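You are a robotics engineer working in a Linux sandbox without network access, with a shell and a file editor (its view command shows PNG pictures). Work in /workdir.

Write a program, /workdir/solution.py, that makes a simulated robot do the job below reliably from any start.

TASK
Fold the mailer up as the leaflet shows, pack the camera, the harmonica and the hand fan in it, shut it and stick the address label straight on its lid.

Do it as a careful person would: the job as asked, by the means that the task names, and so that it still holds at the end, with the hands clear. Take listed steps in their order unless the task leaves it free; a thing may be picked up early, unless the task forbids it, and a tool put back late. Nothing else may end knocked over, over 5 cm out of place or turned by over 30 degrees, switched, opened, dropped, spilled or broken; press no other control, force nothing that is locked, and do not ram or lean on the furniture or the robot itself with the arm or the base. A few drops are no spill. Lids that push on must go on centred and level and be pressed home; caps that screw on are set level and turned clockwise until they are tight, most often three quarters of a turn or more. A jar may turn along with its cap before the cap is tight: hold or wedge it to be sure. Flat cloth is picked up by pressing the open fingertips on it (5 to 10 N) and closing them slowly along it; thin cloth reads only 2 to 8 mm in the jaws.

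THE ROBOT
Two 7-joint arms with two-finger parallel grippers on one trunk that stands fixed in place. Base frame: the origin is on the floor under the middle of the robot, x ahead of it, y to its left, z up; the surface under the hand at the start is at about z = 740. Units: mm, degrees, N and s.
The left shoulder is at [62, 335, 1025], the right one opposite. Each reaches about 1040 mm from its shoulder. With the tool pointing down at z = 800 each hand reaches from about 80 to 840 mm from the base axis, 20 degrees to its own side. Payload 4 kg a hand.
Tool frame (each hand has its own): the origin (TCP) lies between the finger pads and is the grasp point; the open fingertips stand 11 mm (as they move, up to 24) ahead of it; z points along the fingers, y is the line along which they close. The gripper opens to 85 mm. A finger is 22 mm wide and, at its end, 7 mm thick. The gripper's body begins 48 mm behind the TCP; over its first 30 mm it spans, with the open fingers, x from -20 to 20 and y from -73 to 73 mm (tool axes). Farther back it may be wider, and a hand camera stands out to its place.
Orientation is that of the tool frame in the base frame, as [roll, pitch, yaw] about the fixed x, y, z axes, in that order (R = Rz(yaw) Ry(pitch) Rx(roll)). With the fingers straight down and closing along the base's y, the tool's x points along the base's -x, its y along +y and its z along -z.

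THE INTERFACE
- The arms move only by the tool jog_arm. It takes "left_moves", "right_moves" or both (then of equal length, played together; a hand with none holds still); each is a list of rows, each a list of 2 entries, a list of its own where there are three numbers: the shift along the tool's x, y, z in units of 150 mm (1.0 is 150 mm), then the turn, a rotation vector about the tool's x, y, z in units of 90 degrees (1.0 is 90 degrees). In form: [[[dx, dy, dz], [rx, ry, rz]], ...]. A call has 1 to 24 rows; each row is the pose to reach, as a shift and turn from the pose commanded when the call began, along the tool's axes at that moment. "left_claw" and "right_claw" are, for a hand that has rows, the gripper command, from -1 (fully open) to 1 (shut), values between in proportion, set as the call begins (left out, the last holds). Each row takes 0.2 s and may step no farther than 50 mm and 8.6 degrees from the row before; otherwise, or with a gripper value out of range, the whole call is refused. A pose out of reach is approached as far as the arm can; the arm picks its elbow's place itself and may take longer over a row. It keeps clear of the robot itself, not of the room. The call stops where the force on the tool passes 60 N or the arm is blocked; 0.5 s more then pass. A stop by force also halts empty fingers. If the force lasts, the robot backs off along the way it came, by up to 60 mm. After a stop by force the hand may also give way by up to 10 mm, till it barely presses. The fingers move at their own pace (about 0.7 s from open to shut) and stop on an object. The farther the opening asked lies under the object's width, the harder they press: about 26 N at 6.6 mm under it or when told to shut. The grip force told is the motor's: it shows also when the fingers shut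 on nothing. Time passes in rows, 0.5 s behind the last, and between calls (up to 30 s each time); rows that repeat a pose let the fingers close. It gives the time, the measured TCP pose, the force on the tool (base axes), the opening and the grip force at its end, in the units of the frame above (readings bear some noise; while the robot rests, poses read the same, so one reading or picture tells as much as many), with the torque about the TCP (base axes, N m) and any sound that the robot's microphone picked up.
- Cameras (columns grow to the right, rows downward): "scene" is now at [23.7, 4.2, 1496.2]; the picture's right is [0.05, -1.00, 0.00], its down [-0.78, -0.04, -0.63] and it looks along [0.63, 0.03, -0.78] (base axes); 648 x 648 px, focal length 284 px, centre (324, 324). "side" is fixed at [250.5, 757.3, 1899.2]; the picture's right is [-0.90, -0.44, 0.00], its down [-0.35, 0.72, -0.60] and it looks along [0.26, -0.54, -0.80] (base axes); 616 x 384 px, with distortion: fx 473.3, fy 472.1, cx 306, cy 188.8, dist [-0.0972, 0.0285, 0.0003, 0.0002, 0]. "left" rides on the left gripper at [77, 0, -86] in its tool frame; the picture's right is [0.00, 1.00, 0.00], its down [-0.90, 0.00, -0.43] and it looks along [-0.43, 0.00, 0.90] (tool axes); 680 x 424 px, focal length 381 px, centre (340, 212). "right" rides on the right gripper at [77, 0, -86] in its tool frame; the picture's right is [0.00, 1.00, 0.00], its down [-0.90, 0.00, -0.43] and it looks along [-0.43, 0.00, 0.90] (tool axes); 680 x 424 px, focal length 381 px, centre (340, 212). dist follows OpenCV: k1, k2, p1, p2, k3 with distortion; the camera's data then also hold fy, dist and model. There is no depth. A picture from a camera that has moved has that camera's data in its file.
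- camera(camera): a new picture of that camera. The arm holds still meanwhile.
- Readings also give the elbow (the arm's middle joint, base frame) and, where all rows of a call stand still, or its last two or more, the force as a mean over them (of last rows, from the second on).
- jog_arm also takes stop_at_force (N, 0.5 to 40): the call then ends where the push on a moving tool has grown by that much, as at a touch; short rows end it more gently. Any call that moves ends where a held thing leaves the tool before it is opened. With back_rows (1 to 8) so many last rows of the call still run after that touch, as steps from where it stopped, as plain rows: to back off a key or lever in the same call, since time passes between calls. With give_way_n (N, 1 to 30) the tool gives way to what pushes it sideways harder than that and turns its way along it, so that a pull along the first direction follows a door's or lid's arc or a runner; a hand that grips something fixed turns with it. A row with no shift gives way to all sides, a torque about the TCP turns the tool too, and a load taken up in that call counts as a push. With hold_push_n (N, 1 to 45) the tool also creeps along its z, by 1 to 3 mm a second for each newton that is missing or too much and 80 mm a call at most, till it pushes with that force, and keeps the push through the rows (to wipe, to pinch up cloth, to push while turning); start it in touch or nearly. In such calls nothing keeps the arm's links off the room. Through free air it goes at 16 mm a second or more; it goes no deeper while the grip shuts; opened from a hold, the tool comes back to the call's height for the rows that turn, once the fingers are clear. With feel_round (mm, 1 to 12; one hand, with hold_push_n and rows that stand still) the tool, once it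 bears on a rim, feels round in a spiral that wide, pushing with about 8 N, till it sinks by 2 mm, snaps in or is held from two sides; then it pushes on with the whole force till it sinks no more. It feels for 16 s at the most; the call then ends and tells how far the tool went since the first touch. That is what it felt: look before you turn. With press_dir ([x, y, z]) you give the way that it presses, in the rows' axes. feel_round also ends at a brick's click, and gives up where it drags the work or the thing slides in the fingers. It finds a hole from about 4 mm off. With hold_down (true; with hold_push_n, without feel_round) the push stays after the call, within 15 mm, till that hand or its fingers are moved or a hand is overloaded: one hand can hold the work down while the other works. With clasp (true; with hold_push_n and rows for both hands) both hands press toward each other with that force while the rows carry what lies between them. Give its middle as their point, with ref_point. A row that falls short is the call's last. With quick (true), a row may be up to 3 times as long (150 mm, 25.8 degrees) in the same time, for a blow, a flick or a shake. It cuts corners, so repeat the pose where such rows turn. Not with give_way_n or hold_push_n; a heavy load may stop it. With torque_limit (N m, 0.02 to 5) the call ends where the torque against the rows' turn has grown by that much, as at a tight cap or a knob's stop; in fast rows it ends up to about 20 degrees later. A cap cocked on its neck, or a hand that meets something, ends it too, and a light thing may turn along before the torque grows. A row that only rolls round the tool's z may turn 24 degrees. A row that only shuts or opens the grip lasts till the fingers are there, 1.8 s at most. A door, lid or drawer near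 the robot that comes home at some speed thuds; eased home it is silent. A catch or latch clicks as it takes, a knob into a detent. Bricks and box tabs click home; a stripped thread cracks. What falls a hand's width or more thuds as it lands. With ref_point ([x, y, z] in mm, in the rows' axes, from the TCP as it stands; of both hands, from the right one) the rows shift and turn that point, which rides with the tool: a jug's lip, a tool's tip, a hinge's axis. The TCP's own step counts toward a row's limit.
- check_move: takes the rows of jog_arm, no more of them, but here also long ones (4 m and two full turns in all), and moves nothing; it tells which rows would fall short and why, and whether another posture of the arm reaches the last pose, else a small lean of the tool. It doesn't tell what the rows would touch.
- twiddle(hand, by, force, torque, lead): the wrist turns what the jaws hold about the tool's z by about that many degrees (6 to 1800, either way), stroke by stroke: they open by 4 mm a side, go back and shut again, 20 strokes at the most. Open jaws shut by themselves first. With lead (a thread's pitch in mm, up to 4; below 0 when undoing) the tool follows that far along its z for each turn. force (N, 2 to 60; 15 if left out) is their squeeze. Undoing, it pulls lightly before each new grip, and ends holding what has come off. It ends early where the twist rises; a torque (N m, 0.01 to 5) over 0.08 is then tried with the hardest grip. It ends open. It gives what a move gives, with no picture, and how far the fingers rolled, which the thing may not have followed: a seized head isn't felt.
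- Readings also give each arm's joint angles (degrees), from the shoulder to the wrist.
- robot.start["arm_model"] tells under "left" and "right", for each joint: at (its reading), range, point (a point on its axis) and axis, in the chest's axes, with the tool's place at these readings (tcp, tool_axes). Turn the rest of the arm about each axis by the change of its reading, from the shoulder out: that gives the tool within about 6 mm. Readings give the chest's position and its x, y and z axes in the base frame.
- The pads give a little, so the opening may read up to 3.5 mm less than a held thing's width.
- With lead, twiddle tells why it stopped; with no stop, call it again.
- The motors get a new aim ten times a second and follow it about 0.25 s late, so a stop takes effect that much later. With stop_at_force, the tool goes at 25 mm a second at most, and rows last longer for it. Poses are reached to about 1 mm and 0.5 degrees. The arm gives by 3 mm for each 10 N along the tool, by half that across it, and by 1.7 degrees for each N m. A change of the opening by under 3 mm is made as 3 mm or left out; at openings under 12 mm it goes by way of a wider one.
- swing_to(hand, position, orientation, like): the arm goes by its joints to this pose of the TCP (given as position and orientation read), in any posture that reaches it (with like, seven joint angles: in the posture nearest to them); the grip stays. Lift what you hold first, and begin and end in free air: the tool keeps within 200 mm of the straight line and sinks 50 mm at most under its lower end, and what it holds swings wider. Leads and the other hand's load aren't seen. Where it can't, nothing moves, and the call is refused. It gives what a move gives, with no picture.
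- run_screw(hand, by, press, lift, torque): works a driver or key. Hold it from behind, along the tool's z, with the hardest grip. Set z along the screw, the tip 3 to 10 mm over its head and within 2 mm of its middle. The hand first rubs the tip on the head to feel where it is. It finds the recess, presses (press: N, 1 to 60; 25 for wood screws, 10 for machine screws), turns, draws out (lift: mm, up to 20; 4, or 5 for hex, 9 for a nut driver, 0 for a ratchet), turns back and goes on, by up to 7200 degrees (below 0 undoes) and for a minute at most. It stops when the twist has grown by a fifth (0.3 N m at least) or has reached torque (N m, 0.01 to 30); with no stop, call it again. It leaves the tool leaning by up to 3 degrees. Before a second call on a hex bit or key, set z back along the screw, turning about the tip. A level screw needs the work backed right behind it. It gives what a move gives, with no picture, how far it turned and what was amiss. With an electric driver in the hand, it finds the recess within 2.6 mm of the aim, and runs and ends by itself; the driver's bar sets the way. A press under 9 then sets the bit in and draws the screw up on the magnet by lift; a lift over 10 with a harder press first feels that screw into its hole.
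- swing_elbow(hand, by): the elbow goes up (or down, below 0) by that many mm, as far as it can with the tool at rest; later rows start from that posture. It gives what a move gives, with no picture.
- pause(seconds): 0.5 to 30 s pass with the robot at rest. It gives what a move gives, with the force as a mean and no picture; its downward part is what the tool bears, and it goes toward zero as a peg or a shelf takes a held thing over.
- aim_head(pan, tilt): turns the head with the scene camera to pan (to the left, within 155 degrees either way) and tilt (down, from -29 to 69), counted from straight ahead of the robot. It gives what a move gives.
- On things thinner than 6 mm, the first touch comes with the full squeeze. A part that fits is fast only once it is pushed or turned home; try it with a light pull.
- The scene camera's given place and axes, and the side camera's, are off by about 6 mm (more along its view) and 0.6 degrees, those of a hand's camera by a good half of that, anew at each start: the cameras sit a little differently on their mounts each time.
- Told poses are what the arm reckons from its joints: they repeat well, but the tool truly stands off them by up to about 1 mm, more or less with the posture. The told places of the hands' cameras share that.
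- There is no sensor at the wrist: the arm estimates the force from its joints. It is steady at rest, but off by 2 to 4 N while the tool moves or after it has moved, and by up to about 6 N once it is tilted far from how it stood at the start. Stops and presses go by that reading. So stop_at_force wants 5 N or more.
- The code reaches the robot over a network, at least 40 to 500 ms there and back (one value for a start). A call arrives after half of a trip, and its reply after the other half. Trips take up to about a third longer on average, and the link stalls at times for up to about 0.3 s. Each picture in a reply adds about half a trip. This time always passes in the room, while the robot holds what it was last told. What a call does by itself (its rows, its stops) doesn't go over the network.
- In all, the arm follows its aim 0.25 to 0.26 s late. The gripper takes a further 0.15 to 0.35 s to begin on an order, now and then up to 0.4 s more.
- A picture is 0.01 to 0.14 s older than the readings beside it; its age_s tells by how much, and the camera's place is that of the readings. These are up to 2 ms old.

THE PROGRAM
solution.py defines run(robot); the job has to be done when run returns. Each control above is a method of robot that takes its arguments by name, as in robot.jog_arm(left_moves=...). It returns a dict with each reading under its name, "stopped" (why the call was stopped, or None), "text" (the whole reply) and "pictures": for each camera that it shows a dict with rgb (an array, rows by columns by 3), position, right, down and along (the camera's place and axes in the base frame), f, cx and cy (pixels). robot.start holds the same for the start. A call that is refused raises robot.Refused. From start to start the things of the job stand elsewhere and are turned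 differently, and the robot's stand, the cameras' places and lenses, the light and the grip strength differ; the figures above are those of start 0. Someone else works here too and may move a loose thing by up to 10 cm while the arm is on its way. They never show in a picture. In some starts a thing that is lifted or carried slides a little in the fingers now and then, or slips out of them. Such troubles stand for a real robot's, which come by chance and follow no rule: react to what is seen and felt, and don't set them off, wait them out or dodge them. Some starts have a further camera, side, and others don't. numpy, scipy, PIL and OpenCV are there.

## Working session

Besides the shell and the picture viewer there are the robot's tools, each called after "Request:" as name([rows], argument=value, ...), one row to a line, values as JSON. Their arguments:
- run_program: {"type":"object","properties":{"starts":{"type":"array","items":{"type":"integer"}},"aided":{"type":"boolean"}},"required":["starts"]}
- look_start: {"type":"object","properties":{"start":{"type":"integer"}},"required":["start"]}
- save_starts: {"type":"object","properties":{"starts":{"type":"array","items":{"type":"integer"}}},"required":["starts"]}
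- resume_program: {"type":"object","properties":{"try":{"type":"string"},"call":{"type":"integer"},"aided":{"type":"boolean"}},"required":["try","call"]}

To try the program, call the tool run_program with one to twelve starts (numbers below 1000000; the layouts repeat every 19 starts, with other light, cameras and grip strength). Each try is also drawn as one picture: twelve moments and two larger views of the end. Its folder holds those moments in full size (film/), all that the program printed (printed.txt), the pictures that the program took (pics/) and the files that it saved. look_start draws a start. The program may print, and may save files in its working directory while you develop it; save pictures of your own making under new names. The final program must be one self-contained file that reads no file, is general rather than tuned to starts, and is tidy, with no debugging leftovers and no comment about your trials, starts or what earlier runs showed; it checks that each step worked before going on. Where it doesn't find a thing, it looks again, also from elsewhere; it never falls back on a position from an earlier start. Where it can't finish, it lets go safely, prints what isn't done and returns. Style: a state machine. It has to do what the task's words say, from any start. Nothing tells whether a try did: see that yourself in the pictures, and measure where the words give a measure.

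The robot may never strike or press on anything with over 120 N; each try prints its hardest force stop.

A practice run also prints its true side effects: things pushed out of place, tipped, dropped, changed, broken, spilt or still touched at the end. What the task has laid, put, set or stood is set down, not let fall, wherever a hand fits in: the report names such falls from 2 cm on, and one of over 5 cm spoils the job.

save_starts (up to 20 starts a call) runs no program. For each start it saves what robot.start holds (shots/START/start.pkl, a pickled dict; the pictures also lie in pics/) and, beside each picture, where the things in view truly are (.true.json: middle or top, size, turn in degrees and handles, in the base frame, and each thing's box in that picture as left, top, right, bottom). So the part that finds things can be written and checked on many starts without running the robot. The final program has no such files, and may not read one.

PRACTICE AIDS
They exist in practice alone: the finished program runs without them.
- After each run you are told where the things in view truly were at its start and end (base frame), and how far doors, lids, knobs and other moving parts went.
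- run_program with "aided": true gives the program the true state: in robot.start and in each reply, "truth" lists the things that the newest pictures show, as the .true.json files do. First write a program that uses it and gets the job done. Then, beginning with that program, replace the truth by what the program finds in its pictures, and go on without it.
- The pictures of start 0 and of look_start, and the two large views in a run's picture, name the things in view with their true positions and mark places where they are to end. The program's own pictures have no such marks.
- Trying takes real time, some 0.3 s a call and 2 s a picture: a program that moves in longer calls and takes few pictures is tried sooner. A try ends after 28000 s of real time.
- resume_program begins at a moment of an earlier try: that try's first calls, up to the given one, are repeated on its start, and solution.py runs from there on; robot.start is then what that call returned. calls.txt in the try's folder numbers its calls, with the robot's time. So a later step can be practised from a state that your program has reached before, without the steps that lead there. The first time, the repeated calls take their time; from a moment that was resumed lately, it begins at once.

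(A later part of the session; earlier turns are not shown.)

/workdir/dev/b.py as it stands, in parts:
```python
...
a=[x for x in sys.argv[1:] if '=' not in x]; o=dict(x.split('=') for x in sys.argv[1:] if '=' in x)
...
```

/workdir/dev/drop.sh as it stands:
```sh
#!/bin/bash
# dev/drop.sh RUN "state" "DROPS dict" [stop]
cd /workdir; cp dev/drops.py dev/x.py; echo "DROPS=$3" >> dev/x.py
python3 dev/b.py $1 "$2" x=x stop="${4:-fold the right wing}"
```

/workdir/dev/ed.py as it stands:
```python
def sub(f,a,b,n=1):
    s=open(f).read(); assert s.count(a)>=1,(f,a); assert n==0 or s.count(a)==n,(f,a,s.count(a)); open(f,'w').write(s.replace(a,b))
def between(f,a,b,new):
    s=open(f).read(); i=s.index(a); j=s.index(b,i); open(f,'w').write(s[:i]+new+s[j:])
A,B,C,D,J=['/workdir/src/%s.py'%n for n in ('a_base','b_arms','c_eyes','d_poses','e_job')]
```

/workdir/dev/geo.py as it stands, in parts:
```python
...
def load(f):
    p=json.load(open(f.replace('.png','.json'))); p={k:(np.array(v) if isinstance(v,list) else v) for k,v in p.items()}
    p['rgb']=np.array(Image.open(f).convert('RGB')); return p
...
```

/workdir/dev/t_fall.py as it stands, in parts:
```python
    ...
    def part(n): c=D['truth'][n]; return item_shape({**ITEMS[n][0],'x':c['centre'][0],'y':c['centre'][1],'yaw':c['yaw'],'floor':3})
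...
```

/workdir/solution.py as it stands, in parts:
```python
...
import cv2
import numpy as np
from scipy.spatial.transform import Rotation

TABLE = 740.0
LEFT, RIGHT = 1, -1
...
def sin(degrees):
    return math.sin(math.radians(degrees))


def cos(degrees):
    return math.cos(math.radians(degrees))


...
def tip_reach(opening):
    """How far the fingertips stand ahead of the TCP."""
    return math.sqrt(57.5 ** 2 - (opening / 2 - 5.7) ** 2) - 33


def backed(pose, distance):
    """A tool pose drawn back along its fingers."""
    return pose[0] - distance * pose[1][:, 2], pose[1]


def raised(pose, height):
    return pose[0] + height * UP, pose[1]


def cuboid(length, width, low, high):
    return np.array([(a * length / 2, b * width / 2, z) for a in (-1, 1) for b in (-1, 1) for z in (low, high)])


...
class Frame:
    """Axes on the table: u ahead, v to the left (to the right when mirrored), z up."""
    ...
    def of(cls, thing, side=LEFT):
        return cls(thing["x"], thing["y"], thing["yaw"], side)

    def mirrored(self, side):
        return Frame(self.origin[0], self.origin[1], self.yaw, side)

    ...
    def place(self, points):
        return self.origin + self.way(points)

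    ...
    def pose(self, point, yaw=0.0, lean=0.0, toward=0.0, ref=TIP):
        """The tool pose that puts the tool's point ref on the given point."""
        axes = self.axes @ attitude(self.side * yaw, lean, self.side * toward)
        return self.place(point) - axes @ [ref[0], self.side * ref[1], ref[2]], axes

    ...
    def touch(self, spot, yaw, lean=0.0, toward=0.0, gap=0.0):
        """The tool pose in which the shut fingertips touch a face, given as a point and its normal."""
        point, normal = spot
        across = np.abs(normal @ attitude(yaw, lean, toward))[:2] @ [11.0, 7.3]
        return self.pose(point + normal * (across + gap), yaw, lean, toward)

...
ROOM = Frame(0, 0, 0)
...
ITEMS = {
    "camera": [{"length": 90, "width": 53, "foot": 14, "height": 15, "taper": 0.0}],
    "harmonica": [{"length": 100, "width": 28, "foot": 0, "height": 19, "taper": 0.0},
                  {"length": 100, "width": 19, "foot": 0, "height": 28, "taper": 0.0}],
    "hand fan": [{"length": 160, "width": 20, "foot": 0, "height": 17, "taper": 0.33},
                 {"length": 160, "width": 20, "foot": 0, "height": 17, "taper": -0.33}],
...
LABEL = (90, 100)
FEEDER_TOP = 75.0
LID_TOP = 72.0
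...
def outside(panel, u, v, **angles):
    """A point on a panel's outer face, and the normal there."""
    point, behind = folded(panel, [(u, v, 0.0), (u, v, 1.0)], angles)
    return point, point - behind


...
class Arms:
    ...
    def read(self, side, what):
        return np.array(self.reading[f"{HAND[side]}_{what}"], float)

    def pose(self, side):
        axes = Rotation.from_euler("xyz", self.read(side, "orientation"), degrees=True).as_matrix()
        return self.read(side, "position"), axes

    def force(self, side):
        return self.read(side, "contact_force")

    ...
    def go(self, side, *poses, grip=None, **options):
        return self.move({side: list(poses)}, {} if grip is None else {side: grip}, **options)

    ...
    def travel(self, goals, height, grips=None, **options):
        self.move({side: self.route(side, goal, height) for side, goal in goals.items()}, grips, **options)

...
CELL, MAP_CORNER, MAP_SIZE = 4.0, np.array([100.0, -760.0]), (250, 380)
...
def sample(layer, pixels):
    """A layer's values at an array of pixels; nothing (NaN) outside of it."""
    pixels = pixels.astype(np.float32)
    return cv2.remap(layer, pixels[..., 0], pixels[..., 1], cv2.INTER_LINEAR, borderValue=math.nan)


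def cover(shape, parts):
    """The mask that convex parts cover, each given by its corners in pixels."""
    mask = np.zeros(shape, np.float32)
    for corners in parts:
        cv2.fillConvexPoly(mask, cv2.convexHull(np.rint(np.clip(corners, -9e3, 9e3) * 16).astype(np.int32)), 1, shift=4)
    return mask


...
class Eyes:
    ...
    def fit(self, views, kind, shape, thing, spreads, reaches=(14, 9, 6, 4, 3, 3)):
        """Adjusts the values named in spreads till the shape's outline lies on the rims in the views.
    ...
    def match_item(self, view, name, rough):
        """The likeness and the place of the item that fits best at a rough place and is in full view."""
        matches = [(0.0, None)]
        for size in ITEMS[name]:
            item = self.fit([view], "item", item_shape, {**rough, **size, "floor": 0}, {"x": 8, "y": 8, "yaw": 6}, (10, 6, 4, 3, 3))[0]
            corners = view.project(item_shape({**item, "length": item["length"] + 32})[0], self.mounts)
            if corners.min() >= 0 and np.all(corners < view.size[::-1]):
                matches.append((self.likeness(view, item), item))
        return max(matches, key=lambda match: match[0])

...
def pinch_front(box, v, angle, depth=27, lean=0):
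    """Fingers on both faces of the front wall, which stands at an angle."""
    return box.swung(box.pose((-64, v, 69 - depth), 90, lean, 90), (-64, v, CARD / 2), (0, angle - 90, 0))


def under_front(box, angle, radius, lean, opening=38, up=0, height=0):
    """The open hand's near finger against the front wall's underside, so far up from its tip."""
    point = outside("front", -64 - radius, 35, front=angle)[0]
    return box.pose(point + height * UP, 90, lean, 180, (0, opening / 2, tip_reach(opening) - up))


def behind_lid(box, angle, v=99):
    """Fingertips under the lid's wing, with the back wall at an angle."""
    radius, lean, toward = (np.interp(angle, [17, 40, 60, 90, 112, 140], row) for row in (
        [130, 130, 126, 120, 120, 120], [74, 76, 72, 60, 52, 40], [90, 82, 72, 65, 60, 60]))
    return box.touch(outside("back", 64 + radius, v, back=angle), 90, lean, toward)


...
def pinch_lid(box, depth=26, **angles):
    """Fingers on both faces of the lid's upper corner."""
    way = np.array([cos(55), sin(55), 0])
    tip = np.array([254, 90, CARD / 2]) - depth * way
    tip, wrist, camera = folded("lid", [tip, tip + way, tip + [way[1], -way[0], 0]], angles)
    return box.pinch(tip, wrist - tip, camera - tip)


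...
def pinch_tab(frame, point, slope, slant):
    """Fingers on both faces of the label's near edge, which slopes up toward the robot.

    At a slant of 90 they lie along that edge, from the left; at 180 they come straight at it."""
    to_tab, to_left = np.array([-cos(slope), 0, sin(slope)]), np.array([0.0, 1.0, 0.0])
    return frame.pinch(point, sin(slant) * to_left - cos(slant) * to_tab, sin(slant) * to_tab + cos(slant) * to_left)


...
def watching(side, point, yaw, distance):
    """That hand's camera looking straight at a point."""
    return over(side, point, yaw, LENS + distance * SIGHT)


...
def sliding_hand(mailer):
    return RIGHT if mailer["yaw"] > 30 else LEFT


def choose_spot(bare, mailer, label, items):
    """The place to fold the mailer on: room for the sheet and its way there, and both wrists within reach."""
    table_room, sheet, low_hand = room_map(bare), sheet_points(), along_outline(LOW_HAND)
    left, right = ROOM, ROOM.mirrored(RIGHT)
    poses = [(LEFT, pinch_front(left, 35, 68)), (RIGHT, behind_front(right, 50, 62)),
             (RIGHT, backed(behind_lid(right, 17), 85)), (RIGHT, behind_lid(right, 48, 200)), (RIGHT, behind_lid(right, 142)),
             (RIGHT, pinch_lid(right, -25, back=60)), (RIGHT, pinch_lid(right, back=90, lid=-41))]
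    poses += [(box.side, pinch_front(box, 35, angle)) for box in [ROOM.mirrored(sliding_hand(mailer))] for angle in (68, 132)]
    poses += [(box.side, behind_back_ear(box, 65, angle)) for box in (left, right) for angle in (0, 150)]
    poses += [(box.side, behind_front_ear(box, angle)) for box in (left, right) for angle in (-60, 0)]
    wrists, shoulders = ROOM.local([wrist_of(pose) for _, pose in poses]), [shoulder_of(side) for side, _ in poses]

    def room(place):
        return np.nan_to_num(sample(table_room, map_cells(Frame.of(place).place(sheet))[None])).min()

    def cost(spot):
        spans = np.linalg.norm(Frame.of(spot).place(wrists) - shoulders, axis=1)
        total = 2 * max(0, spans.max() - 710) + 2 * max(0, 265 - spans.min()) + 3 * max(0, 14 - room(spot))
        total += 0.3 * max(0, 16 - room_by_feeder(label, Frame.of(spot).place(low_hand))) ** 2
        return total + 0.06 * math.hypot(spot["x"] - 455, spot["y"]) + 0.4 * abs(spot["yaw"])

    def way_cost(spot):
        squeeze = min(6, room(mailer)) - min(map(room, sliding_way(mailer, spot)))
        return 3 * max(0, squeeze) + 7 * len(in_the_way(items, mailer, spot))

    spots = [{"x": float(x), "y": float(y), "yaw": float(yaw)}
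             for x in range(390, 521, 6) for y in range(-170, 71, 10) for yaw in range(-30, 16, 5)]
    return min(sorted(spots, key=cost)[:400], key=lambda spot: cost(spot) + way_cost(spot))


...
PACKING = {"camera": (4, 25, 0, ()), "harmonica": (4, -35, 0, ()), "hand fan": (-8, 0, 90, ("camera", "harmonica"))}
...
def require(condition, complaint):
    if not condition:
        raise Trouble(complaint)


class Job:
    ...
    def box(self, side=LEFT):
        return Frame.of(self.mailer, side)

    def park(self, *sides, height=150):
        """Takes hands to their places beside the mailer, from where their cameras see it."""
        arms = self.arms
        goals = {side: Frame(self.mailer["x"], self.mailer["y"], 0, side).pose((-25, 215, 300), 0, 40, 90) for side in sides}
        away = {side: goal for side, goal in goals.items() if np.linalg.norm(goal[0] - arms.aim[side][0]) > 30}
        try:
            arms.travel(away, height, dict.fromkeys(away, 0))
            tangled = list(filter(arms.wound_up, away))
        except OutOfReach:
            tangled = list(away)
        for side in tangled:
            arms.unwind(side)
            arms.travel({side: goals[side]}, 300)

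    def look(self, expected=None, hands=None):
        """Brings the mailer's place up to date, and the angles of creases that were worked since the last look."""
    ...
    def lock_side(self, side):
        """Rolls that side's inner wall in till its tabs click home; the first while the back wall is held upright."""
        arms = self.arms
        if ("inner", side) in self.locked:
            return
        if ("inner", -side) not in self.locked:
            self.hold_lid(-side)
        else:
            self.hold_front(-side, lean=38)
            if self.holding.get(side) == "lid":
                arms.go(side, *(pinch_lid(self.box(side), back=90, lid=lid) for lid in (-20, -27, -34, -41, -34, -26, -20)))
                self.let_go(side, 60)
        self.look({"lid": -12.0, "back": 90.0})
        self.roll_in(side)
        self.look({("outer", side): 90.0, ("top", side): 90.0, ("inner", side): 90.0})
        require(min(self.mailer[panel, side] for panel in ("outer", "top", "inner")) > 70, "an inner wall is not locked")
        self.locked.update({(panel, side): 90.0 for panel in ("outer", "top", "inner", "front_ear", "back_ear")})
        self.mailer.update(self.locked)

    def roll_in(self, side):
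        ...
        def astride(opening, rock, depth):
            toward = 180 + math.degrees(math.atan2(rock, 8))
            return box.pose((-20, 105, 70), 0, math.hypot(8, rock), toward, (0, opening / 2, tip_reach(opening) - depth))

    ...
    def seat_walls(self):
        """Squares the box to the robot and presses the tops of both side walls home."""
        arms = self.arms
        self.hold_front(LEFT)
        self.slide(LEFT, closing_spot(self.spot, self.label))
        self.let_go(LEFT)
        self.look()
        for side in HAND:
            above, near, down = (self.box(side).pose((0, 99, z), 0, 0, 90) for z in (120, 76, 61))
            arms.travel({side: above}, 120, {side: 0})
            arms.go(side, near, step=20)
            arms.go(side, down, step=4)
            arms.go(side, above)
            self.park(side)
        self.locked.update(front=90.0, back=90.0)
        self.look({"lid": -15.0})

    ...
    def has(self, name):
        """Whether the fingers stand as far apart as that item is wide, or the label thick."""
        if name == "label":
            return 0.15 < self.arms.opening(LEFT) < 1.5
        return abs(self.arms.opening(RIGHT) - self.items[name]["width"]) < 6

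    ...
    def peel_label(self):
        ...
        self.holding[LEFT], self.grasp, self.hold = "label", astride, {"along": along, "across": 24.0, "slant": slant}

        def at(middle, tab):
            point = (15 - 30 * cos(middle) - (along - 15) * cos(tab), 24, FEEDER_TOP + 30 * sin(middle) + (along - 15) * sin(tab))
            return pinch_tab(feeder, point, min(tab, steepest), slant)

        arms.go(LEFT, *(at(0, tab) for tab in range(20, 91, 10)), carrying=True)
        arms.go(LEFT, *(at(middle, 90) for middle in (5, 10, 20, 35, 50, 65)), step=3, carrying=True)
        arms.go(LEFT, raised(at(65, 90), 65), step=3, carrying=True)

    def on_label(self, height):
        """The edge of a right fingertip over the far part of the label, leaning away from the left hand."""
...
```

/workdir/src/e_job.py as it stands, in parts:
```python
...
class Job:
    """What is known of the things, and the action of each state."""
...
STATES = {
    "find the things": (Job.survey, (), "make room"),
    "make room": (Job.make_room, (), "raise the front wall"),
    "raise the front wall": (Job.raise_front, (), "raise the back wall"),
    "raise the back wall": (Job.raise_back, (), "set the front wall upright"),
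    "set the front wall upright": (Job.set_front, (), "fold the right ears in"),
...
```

```bash
cd /workdir; for d in $(ls -d runs/*|tail -1); do echo == $d; grep -av '^  #' $d/out.txt; done
```

```text
== runs/117_start49
pack the harmonica #261 t480
  trouble harmonica -45 #291 injected | era[4, 22, 13] y0 t0 ica[-8, -27, 12] y-3 t0
    drag [-10. -28.] 0 by [  4. -18.]
      -> era[4, 22, 13] y0 t0 ica[-4, -38, 12] y0 t0
    drag [ -6. -37.] 0 by [-0. -9.]
      -> era[4, 22, 13] y0 t0 ica[-4, -42, 12] y0 t0
  OK harmonica -45 #340 era[4, 24, 13] y0 t0 ica[4, -35, 12] y0 t0
    drag [  3. -35.] 6 by [ -0. -11.]
      -> era[4, 24, 13] y0 t0 ica[5, -41, 12] y-1 t0
    drag [ -2. -40.] 0 by [-0. -6.]
      -> era[4, 24, 13] y0 t0 ica[5, -44, 12] y-1 t0
  TROUBLE #367 stopped in row 1 (right hand): the held thing left the tool; the commanded pose is now the measured one
pack the harmonica #380 t648
  trouble harmonica -45 #415 the harmonica was not found | era[4, 24, 13] y0 t0 ica[3, -39, 12] y-4 t0
  trouble harmonica -45 #452 the harmonica was not found | era[4, 24, 13] y0 t0 ica[3, -39, 12] y-4 t0
  trouble harmonica -45 #489 the harmonica was not found | era[4, 24, 13] y0 t0 ica[3, -39, 12] y-4 t0
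  trouble harmonica -45 #526 the harmonica was not found | era[4, 24, 13] y0 t0 ica[3, -39, 12] y-4 t0
  trouble harmonica -45 #563 the harmonica was not found | era[4, 24, 13] y0 t0 ica[3, -39, 12] y-4 t0
```

```bash
cd /workdir; python3 - <<'EOF'
import json
for e in map(json.loads,open('runs/117_start49/log.jsonl')):
    if (360<=e['n']<=368 or 312<=e['n']<=322) and e['control']=='jog_arm': print(e['n'],e['t'],[round(x) for x in e['right_position']],e['right_grip_width'],[round(x,1) for x in e['right_contact_force']],(e['stopped'] or '')[:60])
EOF
dev/drop.sh 100_start55 "pack the hand fan" "{'hand fan':[-190]}"
```

```text
312 551.2 [452, -70, 905] 85.3 [0.4, 0.8, -0.1] 
314 556.6 [458, -28, 798] 42.1 [0.5, 1.4, 0.1] 
315 558.4 [457, -32, 768] 42.1 [-0.1, -0.8, 1.2] 
316 560.2 [457, -32, 770] 28.1 [2.1, 0.4, 2.7] 
317 561.2 [457, -33, 818] 28.1 [0.5, -0.1, -1.2] 
318 563.1 [445, -244, 871] 28.1 [0.7, 0.7, -1.5] 
319 564.1 [444, -244, 870] 28.1 [1.8, 0.5, -2.0] 
320 565.6 [444, -244, 779] 28.1 [0.8, 0.2, -0.4] 
321 567.3 [445, -244, 765] 28.1 [-0.3, -0.5, 1.7] stopped in row 5 (right hand): the force on the tool changed
322 568.6 [445, -244, 765] 58.0 [0.0, 0.0, 1.3] 
361 619.6 [452, -70, 904] 85.3 [1.9, 0.2, -0.7] 
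363 624.0 [464, -29, 797] 42.4 [0.1, 0.5, 0.0] 
364 625.8 [465, -33, 768] 42.4 [1.5, 0.4, 3.1] 
365 627.6 [465, -31, 769] 28.1 [1.5, 1.1, 4.8] 
366 628.6 [464, -33, 818] 21.6 [1.6, 0.3, -0.4] 
367 629.2 [464, -33, 819] 0.0 [0.1, 0.3, -0.7] stopped in row 1 (right hand): the held thing left the tool;
368 630.5 [464, -32, 819] 0.0 [0.1, 0.4, -0.5] 
resume 100_start55 call 287 pack the hand fan
```

Request:
resume_program(try="100_start55", call=287, aided=true)

```text
start 55: the program ran to its end; ended at 696 s after 55 calls; force stops 0; side effects: none; picture: runs/118_start55/film.png
truly, at the start (base frame, mm): mailer middle [553.0, 98.0, 741.0], turned -121.0 degrees; camera middle [383.0, -189.0, 750.0], turned 70.0 degrees; mailer inside top [557.0, 96.0, 743.0], turned -121.0 degrees; harmonica middle [440.0, -339.0, 749.0], turned 68.0 degrees; hand fan middle [601.0, -383.0, 748.0], turned -161.0 degrees; address label middle [618.0, 420.0, 815.0], turned -71.0 degrees; mailer left front ear middle [536.0, 258.0, 741.0], turned to -0.0 degrees (shut 90.0, open 0.0); mailer front wall middle [469.0, 148.0, 741.0], turned to 0.0 degrees (shut 90.0, open 0.0); mailer right inner wall middle [444.0, -85.0, 741.0], turned to 0.0 degrees (shut 90.0, open 0.0); mailer left outer wall middle [624.0, 216.0, 741.0], turned to 0.0 degrees (shut 90.0, open 0.0); mailer right back ear middle [571.0, -62.0, 741.0], turned to 0.0 degrees (shut 90.0, open 0.0); mailer right wall top middle [463.0, -53.0, 741.0], turned to 0.0 degrees (shut 90.0, open 0.0); mailer left wall top middle [643.0, 249.0, 741.0], turned to 0.0 degrees (shut 90.0, open 0.0); mailer right outer wall middle [483.0, -21.0, 741.0], turned to 0.0 degrees (shut 90.0, open 0.0); mailer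 right lid wing middle [661.0, -104.0, 741.0], turned to 0.0 degrees (shut 90.0, open 0.0); mailer left inner wall middle [663.0, 281.0, 741.0], turned to 0.0 degrees (shut 90.0, open 0.0)
truly, at the end (base frame, mm): mailer middle [461.0, 7.0, 741.0], turned -91.0 degrees; camera middle [467.0, 34.0, 753.0], turned 180.0 degrees; mailer inside top [465.0, 7.0, 743.0], turned -91.0 degrees; harmonica middle [468.0, -25.0, 752.0], turned 179.0 degrees; hand fan middle [454.0, 6.0, 771.0], turned -91.0 degrees; address label middle [618.0, 420.0, 815.0], turned -71.0 degrees; mailer right lid wing middle [537.0, -112.0, 873.0], turned to 5.3 degrees (shut 90.0, open 0.0); mailer left lid wing middle [542.0, 124.0, 872.0], turned to 0.8 degrees (shut 90.0, open 0.0); mailer tuck flap middle [563.0, 6.0, 962.0], turned to -0.3 degrees (shut 90.0, open 0.0); mailer right wall top middle [460.0, -93.0, 811.0], turned to 90.0 degrees (shut 90.0, open 0.0); mailer left wall top middle [462.0, 107.0, 811.0], turned to 89.3 degrees (shut 90.0, open 0.0); mailer right outer wall middle [460.0, -97.0, 776.0], turned to 89.6 degrees (shut 90.0, open 0.0); mailer left outer wall middle [462.0, 110.0, 776.0], turned to 89.6 degrees (shut 90.0, open 0.0); mailer right inner wall middle [460.0, -89.0, 777.0], turned to 89.4 degrees (shut 90.0, open 0.0); mailer lid middle [540.0, 6.0, 871.0], turned to -12.8 degrees (shut 90.0, open 0.0); mailer left inner wall middle [462.0, 103.0, 777.0], turned to 90.1 degrees (shut 90.0, open 0.0)
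truly, parts that move: mailer left front ear turns from 90 (shut) to 0 (open) degrees: -0 at the start, -0 to -0 on the way, -0 at the end; mailer front wall turns from 90 (shut) to 0 (open) degrees: 0 at the start, 0 to 90.1 on the way, 90.1 at the end; mailer right inner wall turns from 90 (shut) to 0 (open) degrees: 0 at the start, 0 to 89.4 on the way, 89.4 at the end; mailer left outer wall turns from 90 (shut) to 0 (open) degrees: 0 at the start, 0 to 89.6 on the way, 89.6 at the end; mailer right back ear turns from 90 (shut) to 0 (open) degrees: 0 at the start, 0 to 89.6 on the way, 89.6 at the end; mailer right wall top turns from 90 (shut) to 0 (open) degrees: 0 at the start, 0 to 90 on the way, 90 at the end; mailer left wall top turns from 90 (shut) to 0 (open) degrees: 0 at the start, 0 to 89.3 on the way, 89.3 at the end; mailer right outer wall turns from 90 (shut) to 0 (open) degrees: 0 at the start, 0 to 89.6 on the way, 89.6 at the end
  OK hand fan -190 #340 era[6, 26, 13] y0 t0 ica[7, -33, 12] y0 t0 fan[-7, -2, 31] y89 t1
fold the right wing #342 t693
FAILS []
```

```bash
cd /workdir; for d in $(ls -d runs/*|tail -1); do echo == $d; grep -av '^  #' $d/out.txt; done; cat > dev/x.py <<'EOF'
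_pack=Job.pack
def _p(self,name):
    if name=='harmonica' and not getattr(self,'once',0): self.once=1; self.brought.add(name)
    _pack(self,name)
STATES['pack the harmonica']=(_p,('harmonica',),'pack the hand fan')
EOF
python3 dev/b.py 086_start7 "pack the harmonica" 1 x=x
```

```text
== runs/118_start55
pack the hand fan #287 t602
  trouble hand fan -190 #311 injected | era[6, 26, 13] y0 t0 ica[7, -33, 12] y0 t0 fan[-28, -188, 8] y89 t0
    drag [ -29. -202.] 89 by [ -1. -53.]
      -> era[6, 26, 13] y0 t0 ica[7, -33, 12] y0 t0 fan[-29, -241, 8] y88 t0
  OK hand fan -190 #340 era[6, 26, 13] y0 t0 ica[7, -33, 12] y0 t0 fan[-7, -2, 31] y89 t1
fold the right wing #342 t693
resume 086_start7 call 275 pack the harmonica
```

Request:
resume_program(try="086_start7", call=275, aided=true)

```text
start 7: the program ran to its end; ended at 794 s after 152 calls; force stops 0; side effects: none; picture: runs/119_start7/film.png
truly, at the start (base frame, mm): mailer middle [448.0, 117.0, 741.0], turned -150.0 degrees; camera middle [310.0, -281.0, 750.0], turned 32.0 degrees; mailer inside top [450.0, 113.0, 743.0], turned -150.0 degrees; harmonica middle [423.0, -309.0, 749.0], turned -123.0 degrees; hand fan middle [588.0, -410.0, 748.0], turned 93.0 degrees; address label middle [444.0, 424.0, 815.0], turned -84.0 degrees; mailer left outer wall middle [567.0, 186.0, 741.0], turned to 0.0 degrees (shut 90.0, open 0.0); mailer left front ear middle [511.0, 265.0, 741.0], turned to -0.0 degrees (shut 90.0, open 0.0); mailer left wall top middle [600.0, 205.0, 741.0], turned to 0.0 degrees (shut 90.0, open 0.0); mailer front wall middle [399.0, 201.0, 741.0], turned to 0.0 degrees (shut 90.0, open 0.0); mailer left inner wall middle [632.0, 223.0, 741.0], turned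 to 0.0 degrees (shut 90.0, open 0.0); mailer left back ear middle [608.0, 97.0, 741.0], turned to 0.0 degrees (shut 90.0, open 0.0); mailer right lid wing middle [444.0, -112.0, 741.0], turned to 0.0 degrees (shut 90.0, open 0.0); mailer tuck flap middle [593.0, -133.0, 741.0], turned to -0.0 degrees (shut 90.0, open 0.0); mailer back wall middle [497.0, 31.0, 741.0], turned to -0.0 degrees (shut 90.0, open 0.0); mailer lid middle [546.0, -53.0, 741.0], turned to -0.0 degrees (shut 90.0, open 0.0)
truly, at the end (base frame, mm): mailer middle [453.0, 7.0, 741.0], turned -89.0 degrees; camera middle [455.0, 32.0, 753.0], turned -179.0 degrees; mailer inside top [457.0, 7.0, 743.0], turned -89.0 degrees; harmonica middle [456.0, -28.0, 752.0], turned 1.0 degrees; hand fan middle [444.0, 9.0, 771.0], turned 91.0 degrees; address label middle [458.0, 10.0, 810.0], turned -88.0 degrees; mailer left wall top middle [452.0, 108.0, 811.0], turned to 87.9 degrees (shut 90.0, open 0.0); mailer right wall top middle [454.0, -93.0, 810.0], turned to 90.9 degrees (shut 90.0, open 0.0); mailer left outer wall middle [452.0, 111.0, 776.0], turned to 89.6 degrees (shut 90.0, open 0.0); mailer right outer wall middle [454.0, -96.0, 776.0], turned to 89.6 degrees (shut 90.0, open 0.0); mailer left lid wing middle [453.0, 98.0, 782.0], turned to 93.8 degrees (shut 90.0, open 0.0); mailer right lid wing middle [455.0, -82.0, 782.0], turned to 94.6 degrees (shut 90.0, open 0.0); mailer right front ear middle [419.0, -93.0, 775.0], turned to 89.6 degrees (shut 90.0, open 0.0); mailer left inner wall middle [452.0, 104.0, 777.0], turned to 91.5 degrees (shut 90.0, open 0.0); mailer left front ear middle [417.0, 107.0, 775.0], turned to 89.6 degrees (shut 90.0, open 0.0); mailer right inner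 wall middle [454.0, -89.0, 776.0], turned to 88.5 degrees (shut 90.0, open 0.0)
truly, parts that move: mailer left outer wall turns from 90 (shut) to 0 (open) degrees: 0 at the start, 0 to 90.4 on the way, 89.6 at the end; mailer left front ear turns from 90 (shut) to 0 (open) degrees: -0 at the start, -78.5 to 167.6 on the way, 89.6 at the end; mailer left wall top turns from 90 (shut) to 0 (open) degrees: 0 at the start, -1.2 to 98.8 on the way, 87.9 at the end; mailer front wall turns from 90 (shut) to 0 (open) degrees: 0 at the start, 0 to 161.4 on the way, 89.4 at the end; mailer left inner wall turns from 90 (shut) to 0 (open) degrees: 0 at the start, 0 to 108 on the way, 91.5 at the end; mailer left back ear turns from 90 (shut) to 0 (open) degrees: 0 at the start, -2.7 to 90 on the way, 89.6 at the end; mailer right lid wing turns from 90 (shut) to 0 (open) degrees: 0 at the start, 0 to 169.2 on the way, 94.6 at the end; mailer tuck flap turns from 90 (shut) to 0 (open) degrees: -0 at the start, -0.6 to 112.3 on the way, 88.1 at the end
  #407 [453 7 1.0] err -0 0 -0 lid=85 Rwing=96
  #424 [453 7 1.0] err -0 0 -0 lid=86 Rwing=96
FAILS []
```

```bash
cd /workdir; for d in $(ls -d runs/*|tail -1); do echo == $d; grep -av '^  #' $d/out.txt; done
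```

```text
== runs/119_start7
pack the harmonica #275 t512
pack the hand fan #298 t551
fold the right wing #315 t580
fold the left wing #331 t607
fold the tuck flap #353 t643
shut the lid #361 t658
peel the label #381 t699
lay the label on #389 t724
press the label down #398 t743
```

```bash
cd /workdir; python3 dev/b.py final; awk 'length>120{print FILENAME":"FNR": "length": "$0}' src/*.py; python3 -m pyflakes solution.py 2>&1 | head; python3 - <<'EOF'
import ast,re,collections
s=open('/workdir/solution.py').read(); t=ast.parse(s)
names=[n.name for n in ast.walk(t) if isinstance(n,(ast.FunctionDef,ast.ClassDef))]+[x.id for n in t.body if isinstance(n,ast.Assign) for tg in n.targets for x in ast.walk(tg) if isinstance(x,ast.Name)]
print('unused:',[n for n in set(names) if len(re.findall(r'\b'+n+r'\b',s))<2])
for f in ast.walk(t):
    if isinstance(f,ast.FunctionDef):
        st={x.id for x in ast.walk(f) if isinstance(x,ast.Name) and isinstance(x.ctx,ast.Store)}|{a.arg for a in f.args.args}
        ld={x.id for x in ast.walk(f) if isinstance(x,ast.Name) and isinstance(x.ctx,ast.Load)}
        u=st-ld-{'_','self'}
        if u: print(f.name,u)
attrs=set(re.findall(r'self\.(\w+)',s)); print([a for a in attrs if len(re.findall(r'\.'+a+r'\b',s))<2 and 'def '+a not in s])
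EOF
python3 - <<'EOF'
import json,glob,pickle
for d in sorted(glob.glob('/workdir/runs/100_*')+glob.glob('/workdir/runs/099_*')):
    C={c['state']:c['calls'] for c in (pickle.load(open(f,'rb')) for f in sorted(glob.glob(d+'/ck_*.pkl')))}
    o=[]
    for e in map(json.loads,open(d+'/log.jsonl')):
        if C['press the walls home']<e['n']<=C['pack the camera'] and e['control']=='jog_arm':
            for s in('left','right'):
                if e[s+'_contact_force'][2]>6 and e[s+'_grip_width']<1: o.append((s[0],round(e[s+'_contact_force'][2]),round(e[s+'_position'][2]-740-24.2,1)))
    print(d[-12:],o)
EOF
```

```text
src/a_base.py:170: 121:     "wing": [(135, 92.4), (137, 101), (142, 113), (149, 122.5), (160, 133.5), (188.5, 152.4), (230, 152.4), (251, 92.4)],
src/a_base.py:235: 126:     return [Frame.of(label).place(cuboid(label["flat"], LABEL[1], LID_TOP, LID_TOP) + [(LABEL[0] - label["flat"]) / 2, 0, 0])]
src/c_eyes.py:45: 122:         inner = cover((2 * half + 1,) * 2, [part[:, 1::-1] / CELL + half for part in shape({"x": 0, "y": 0, "yaw": yaw})])
src/c_eyes.py:121: 125:         falling, within = (sample(layer, points[:, None] + normals[:, None] * offsets[:, None]) for layer in self.rims[kind])
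src/c_eyes.py:127: 121:         shares = np.clip((falling[pick][:, 2:7] - low[pick][:, None]) / np.maximum(high - low, 0.1)[pick][:, None], 0, 1)
src/c_eyes.py:226: 135:             item = self.fit([view], "item", item_shape, {**rough, **size, "floor": 0}, {"x": 8, "y": 8, "yaw": 6}, (10, 6, 4, 3, 3))[0]
src/d_poses.py:111: 129:         poses = pinch_tab(feeder, (-37, 24, FEEDER_TOP), 0, slant), pinch_tab(feeder, (2, 24, FEEDER_TOP + 115), steepest, slant)
src/d_poses.py:156: 124:     return [{name: mailer[name] + share * (spot[name] - mailer[name]) for name in spot} for share in np.linspace(1, 0.1, 7)]
src/d_poses.py:176: 126:              (RIGHT, backed(behind_lid(right, 17), 85)), (RIGHT, behind_lid(right, 48, 200)), (RIGHT, behind_lid(right, 142)),
src/d_poses.py:178: 126:     poses += [(box.side, pinch_front(box, 35, angle)) for box in [ROOM.mirrored(sliding_hand(mailer))] for angle in (68, 132)]
src/e_job.py:34: 125:         goals = {side: Frame(self.mailer["x"], self.mailer["y"], 0, side).pose((-25, 215, 300), 0, 40, 90) for side in sides}
src/e_job.py:191: 123:             arms.go(side, under_front(box, 0, 60, 6.5, height=-4), *(under_front(box, a, 60, 6.5) for a in (0, 6)), step=3)
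src/e_job.py:328: 124:                 arms.go(side, *(pinch_lid(self.box(side), back=90, lid=lid) for lid in (-20, -27, -34, -41, -34, -26, -20)))
src/e_job.py:333: 121:         require(min(self.mailer[panel, side] for panel in ("outer", "top", "inner")) > 70, "an inner wall is not locked")
src/e_job.py:341: 124:             spot = outside("inner", -20, 179.2 + np.interp(bend, [0, 90], [49, 46]), outer=91, top=bend / 2, inner=bend / 2)
src/e_job.py:347: 121:             return box.pose((-20, 105, 70), 0, math.hypot(8, rock), toward, (0, opening / 2, tip_reach(opening) - depth))
src/e_job.py:350: 124:             """The pose and the opening with one finger on the inner wall's face and one outside, so far from the middle."""
src/e_job.py:518: 123:         self.items[name].update(zip("xy", self.box().place((u, v, 0))), yaw=self.box().yaw + PACKING[name][2], floor=floor)
src/e_job.py:576: 129:             return box.touch(outside("wing", 208, 137, back=90, wing=angle), 25, 60, np.interp(angle, [40, 165], [85, 125]), gap)
src/e_job.py:611: 132:             clear = (lean for lean in range(40) if (spot + opening * np.array([cos(lean), 0, sin(lean)]) - on_lid) @ lid_normal > 0)
src/e_job.py:642: 121:             arms.travel({LEFT: watching(LEFT, (self.label["x"], self.label["y"], FEEDER_TOP), 20, 250)}, 200, {LEFT: 85})
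src/e_job.py:664: 130:             point = (15 - 30 * cos(middle) - (along - 15) * cos(tab), 24, FEEDER_TOP + 30 * sin(middle) + (along - 15) * sin(tab))
python3.13: No module named pyflakes
unused: ['run']
[]
/099_start38 [('l', 22, 71.2), ('r', 20, 71.2)]
/099_start39 [('l', 24, 71.0), ('r', 22, 71.2)]
/099_start40 [('l', 21, 70.7), ('r', 23, 71.2)]
/099_start41 [('l', 22, 71.2), ('r', 20, 70.8)]
/099_start43 [('l', 23, 71.7), ('r', 21, 71.6)]
/099_start44 [('l', 22, 71.2), ('r', 21, 71.0)]
/099_start45 [('l', 21, 71.0), ('r', 22, 71.3)]
/099_start46 [('l', 22, 71.3), ('r', 22, 71.3)]
/100_start47 [('l', 22, 71.8), ('r', 22, 71.4)]
/100_start49 [('l', 20, 70.6), ('r', 18, 71.4)]
/100_start52 [('l', 20, 71.3), ('r', 21, 71.1)]
/100_start53 [('l', 22, 71.8), ('r', 21, 70.9)]
/100_start54 [('l', 21, 70.7), ('r', 20, 70.5)]
/100_start55 [('l', 21, 71.4), ('r', 20, 70.5)]
/100_start56 [('l', 21, 71.2), ('r', 19, 71.0)]
```

```bash
cd /workdir; cp -r src /tmp/src_before_tidy; python3 - <<'EOF'
exec(open('dev/ed.py').read())
sub(A,'''    "wing": [(135, 92.4), (137, 101), (142, 113), (149, 122.5), (160, 133.5), (188.5, 152.4), (230, 152.4), (251, 92.4)],''',
'''    "wing": [(135, 92.4), (137, 101), (142, 113), (149, 122.5), (160, 133.5), (188.5, 152.4), (230, 152.4),
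             (251, 92.4)],''')
sub(A,'''    return [Frame.of(label).place(cuboid(label["flat"], LABEL[1], LID_TOP, LID_TOP) + [(LABEL[0] - label["flat"]) / 2, 0, 0])]''',
'''    corners = cuboid(label["flat"], LABEL[1], LID_TOP, LID_TOP) + [(LABEL[0] - label["flat"]) / 2, 0, 0]
    return [Frame.of(label).place(corners)]''')
sub(C,'''        inner = cover((2 * half + 1,) * 2, [part[:, 1::-1] / CELL + half for part in shape({"x": 0, "y": 0, "yaw": yaw})])''',
'''        parts = shape({"x": 0, "y": 0, "yaw": yaw})
        inner = cover((2 * half + 1,) * 2, [part[:, 1::-1] / CELL + half for part in parts])''')
sub(C,'''        falling, within = (sample(layer, points[:, None] + normals[:, None] * offsets[:, None]) for layer in self.rims[kind])
        falling, within = (np.lib.stride_tricks.sliding_window_view(p, 9, axis=1) for p in (falling, within))''',
'''        probes = points[:, None] + normals[:, None] * offsets[:, None]
        falling, within = (sliding_window_view(sample(layer, probes), 9, axis=1) for layer in self.rims[kind])''')
sub(A,'import numpy as np\n','import numpy as np\nfrom numpy.lib.stride_tricks import sliding_window_view\n')
sub(C,'''        shares = np.clip((falling[pick][:, 2:7] - low[pick][:, None]) / np.maximum(high - low, 0.1)[pick][:, None], 0, 1)''',
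'''        contrast = np.maximum(high - low, 0.1)
        shares = np.clip((falling[pick][:, 2:7] - low[pick][:, None]) / contrast[pick][:, None], 0, 1)''')
sub(C,'''        matches = [(0.0, None)]
        for size in ITEMS[name]:
            item = self.fit([view], "item", item_shape, {**rough, **size, "floor": 0}, {"x": 8, "y": 8, "yaw": 6}, (10, 6, 4, 3, 3))[0]''',
'''        matches, spreads = [(0.0, None)], {"x": 8, "y": 8, "yaw": 6}
        for size in ITEMS[name]:
            item = self.fit([view], "item", item_shape, {**rough, **size, "floor": 0}, spreads, (10, 6, 4, 3, 3))[0]''')
sub(C,'''    for corners in parts:
        cv2.fillConvexPoly(''','''    for corners in filter(len, parts):
        cv2.fillConvexPoly(''')
sub(D,'''        poses = pinch_tab(feeder, (-37, 24, FEEDER_TOP), 0, slant), pinch_tab(feeder, (2, 24, FEEDER_TOP + 115), steepest, slant)''',
'''        poses = [pinch_tab(feeder, (-37, 24, FEEDER_TOP), 0, slant),
                 pinch_tab(feeder, (2, 24, FEEDER_TOP + 115), steepest, slant)]''')
sub(D,'''    return [{name: mailer[name] + share * (spot[name] - mailer[name]) for name in spot} for share in np.linspace(1, 0.1, 7)]''',
'''    shares = np.linspace(1, 0.1, 7)
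    return [{name: mailer[name] + share * (spot[name] - mailer[name]) for name in spot} for share in shares]''')
sub(D,'''    left, right = ROOM, ROOM.mirrored(RIGHT)
''','''    left, right, sliding = ROOM, ROOM.mirrored(RIGHT), ROOM.mirrored(sliding_hand(mailer))
''')
sub(D,'''             (RIGHT, backed(behind_lid(right, 17), 85)), (RIGHT, behind_lid(right, 48, 200)), (RIGHT, behind_lid(right, 142)),
             (RIGHT, pinch_lid(right, -25, back=60)), (RIGHT, pinch_lid(right, back=90, lid=-41))]
    poses += [(box.side, pinch_front(box, 35, angle)) for box in [ROOM.mirrored(sliding_hand(mailer))] for angle in (68, 132)]''',
'''             (RIGHT, backed(behind_lid(right, 17), 85)), (RIGHT, behind_lid(right, 48, 200)),
             (RIGHT, behind_lid(right, 142)), (RIGHT, pinch_lid(right, -25, back=60)),
             (RIGHT, pinch_lid(right, back=90, lid=-41))]
    poses += [(sliding.side, pinch_front(sliding, 35, angle)) for angle in (68, 132)]''')
sub(J,'''        arms = self.arms
        goals = {side: Frame(self.mailer["x"], self.mailer["y"], 0, side).pose((-25, 215, 300), 0, 40, 90) for side in sides}''',
'''        arms, x, y = self.arms, self.mailer["x"], self.mailer["y"]
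        goals = {side: Frame(x, y, 0, side).pose((-25, 215, 300), 0, 40, 90) for side in sides}''')
sub(J,'''            arms.go(side, under_front(box, 0, 60, 6.5, height=-4), *(under_front(box, a, 60, 6.5) for a in (0, 6)), step=3)''',
'''            arms.go(side, under_front(box, 0, 60, 6.5, height=-4), *(under_front(box, a, 60, 6.5) for a in (0, 6)),
                    step=3)''')
sub(J,'''                arms.go(side, *(pinch_lid(self.box(side), back=90, lid=lid) for lid in (-20, -27, -34, -41, -34, -26, -20)))''',
'''                angles = (-20, -27, -34, -41, -34, -26, -20)
                arms.go(side, *(pinch_lid(self.box(side), back=90, lid=angle) for angle in angles))''')
sub(J,'''        self.look({("outer", side): 90.0, ("top", side): 90.0, ("inner", side): 90.0})
        require(min(self.mailer[panel, side] for panel in ("outer", "top", "inner")) > 70, "an inner wall is not locked")
        self.locked.update({(panel, side): 90.0 for panel in ("outer", "top", "inner", "front_ear", "back_ear")})''',
'''        wall = {(panel, side): 90.0 for panel in ("outer", "top", "inner")}
        self.look(wall)
        require(min(self.mailer[crease] for crease in wall) > 70, "an inner wall is not locked")
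        self.locked.update({**wall, ("front_ear", side): 90.0, ("back_ear", side): 90.0})''')
sub(J,'''            spot = outside("inner", -20, 179.2 + np.interp(bend, [0, 90], [49, 46]), outer=91, top=bend / 2, inner=bend / 2)''',
'''            v = 179.2 + np.interp(bend, [0, 90], [49, 46])
            spot = outside("inner", -20, v, outer=91, top=bend / 2, inner=bend / 2)''')
sub(J,'''            toward = 180 + math.degrees(math.atan2(rock, 8))
            return box.pose((-20, 105, 70), 0, math.hypot(8, rock), toward, (0, opening / 2, tip_reach(opening) - depth))''',
'''            lean, toward = math.hypot(8, rock), 180 + math.degrees(math.atan2(rock, 8))
            return box.pose((-20, 105, 70), 0, lean, toward, (0, opening / 2, tip_reach(opening) - depth))''')
sub(J,'''"""The pose and the opening with one finger on the inner wall's face and one outside, so far from the middle."""''',
'''"""The pose and the opening with one finger on the inner wall's face and the other outside, at that v."""''')
sub(J,'''        self.items[name].update(zip("xy", self.box().place((u, v, 0))), yaw=self.box().yaw + PACKING[name][2], floor=floor)''',
'''        x, y, _ = self.box().place((u, v, 0))
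        self.items[name].update(x=x, y=y, yaw=self.mailer["yaw"] + PACKING[name][2], floor=floor)''')
sub(J,'''            return box.touch(outside("wing", 208, 137, back=90, wing=angle), 25, 60, np.interp(angle, [40, 165], [85, 125]), gap)''',
'''            spot = outside("wing", 208, 137, back=90, wing=angle)
            return box.touch(spot, 25, 60, np.interp(angle, [40, 165], [85, 125]), gap)''')
sub(J,'''            clear = (lean for lean in range(40) if (spot + opening * np.array([cos(lean), 0, sin(lean)]) - on_lid) @ lid_normal > 0)''',
'''            far_tips = {lean: spot + opening * np.array([cos(lean), 0, sin(lean)]) for lean in range(40)}
            clear = (lean for lean, tip in far_tips.items() if (tip - on_lid) @ lid_normal > 0)''')
sub(J,'''            arms.travel({LEFT: watching(LEFT, (self.label["x"], self.label["y"], FEEDER_TOP), 20, 250)}, 200, {LEFT: 85})''',
'''            above = watching(LEFT, (self.label["x"], self.label["y"], FEEDER_TOP), 20, 250)
            arms.travel({LEFT: above}, 200, {LEFT: 85})''')
sub(J,'''            point = (15 - 30 * cos(middle) - (along - 15) * cos(tab), 24, FEEDER_TOP + 30 * sin(middle) + (along - 15) * sin(tab))
            return pinch_tab(feeder, point, min(tab, steepest), slant)''',
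'''            back, up = (30 * part(middle) + (along - 15) * part(tab) for part in (cos, sin))
            return pinch_tab(feeder, (15 - back, 24, FEEDER_TOP + up), min(tab, steepest), slant)''')
sub(J,'''        arms.go(LEFT, raised(at(65, 90), 65), step=3, carrying=True)
''','''        arms.go(LEFT, raised(at(65, 90), 65), step=3, carrying=True)
        require(self.has("label"), "the label slipped from the fingers")
''')
sub(J,'''            arms.go(side, down, step=4)
            arms.go(side, above)
''','''            arms.go(side, down, step=4)
            require(arms.force(side)[2] > 10, "a side wall was not pressed home")
            arms.go(side, above)
''')
EOF
awk 'length>120{print FILENAME":"FNR": "length}' src/*.py; python3 dev/b.py final; python3 -c "import ast;ast.parse(open('/workdir/solution.py').read())"; python3 - <<'EOF'
import json,glob,pickle
o=[]
for d in sorted(glob.glob('/workdir/runs/100_*')+glob.glob('/workdir/runs/099_*')+glob.glob('/workdir/runs/096_*')):
    C={c['state']:c['calls'] for c in (pickle.load(open(f,'rb')) for f in sorted(glob.glob(d+'/ck_*.pkl')))}
    o+=[e['left_grip_width'] for e in map(json.loads,open(d+'/log.jsonl')) if e['n']==C['lay the label on'] and e['control']=='jog_arm']
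print(o)
EOF
grep -n "print(\|open(\|truth" solution.py; wc -l solution.py
```

```text
[0.3, 0.4, 0.4, 0.5, 0.5, 0.3, 0.3, 0.3, 0.3, 0.4, 0.3, 0.3, 0.4, 0.5, 0.3, 0.3, 0.4, 0.4, 0.3]
1732:                print(f"Stopped because {trouble}. Not done: {', '.join(undone)}.")
1734 solution.py
```

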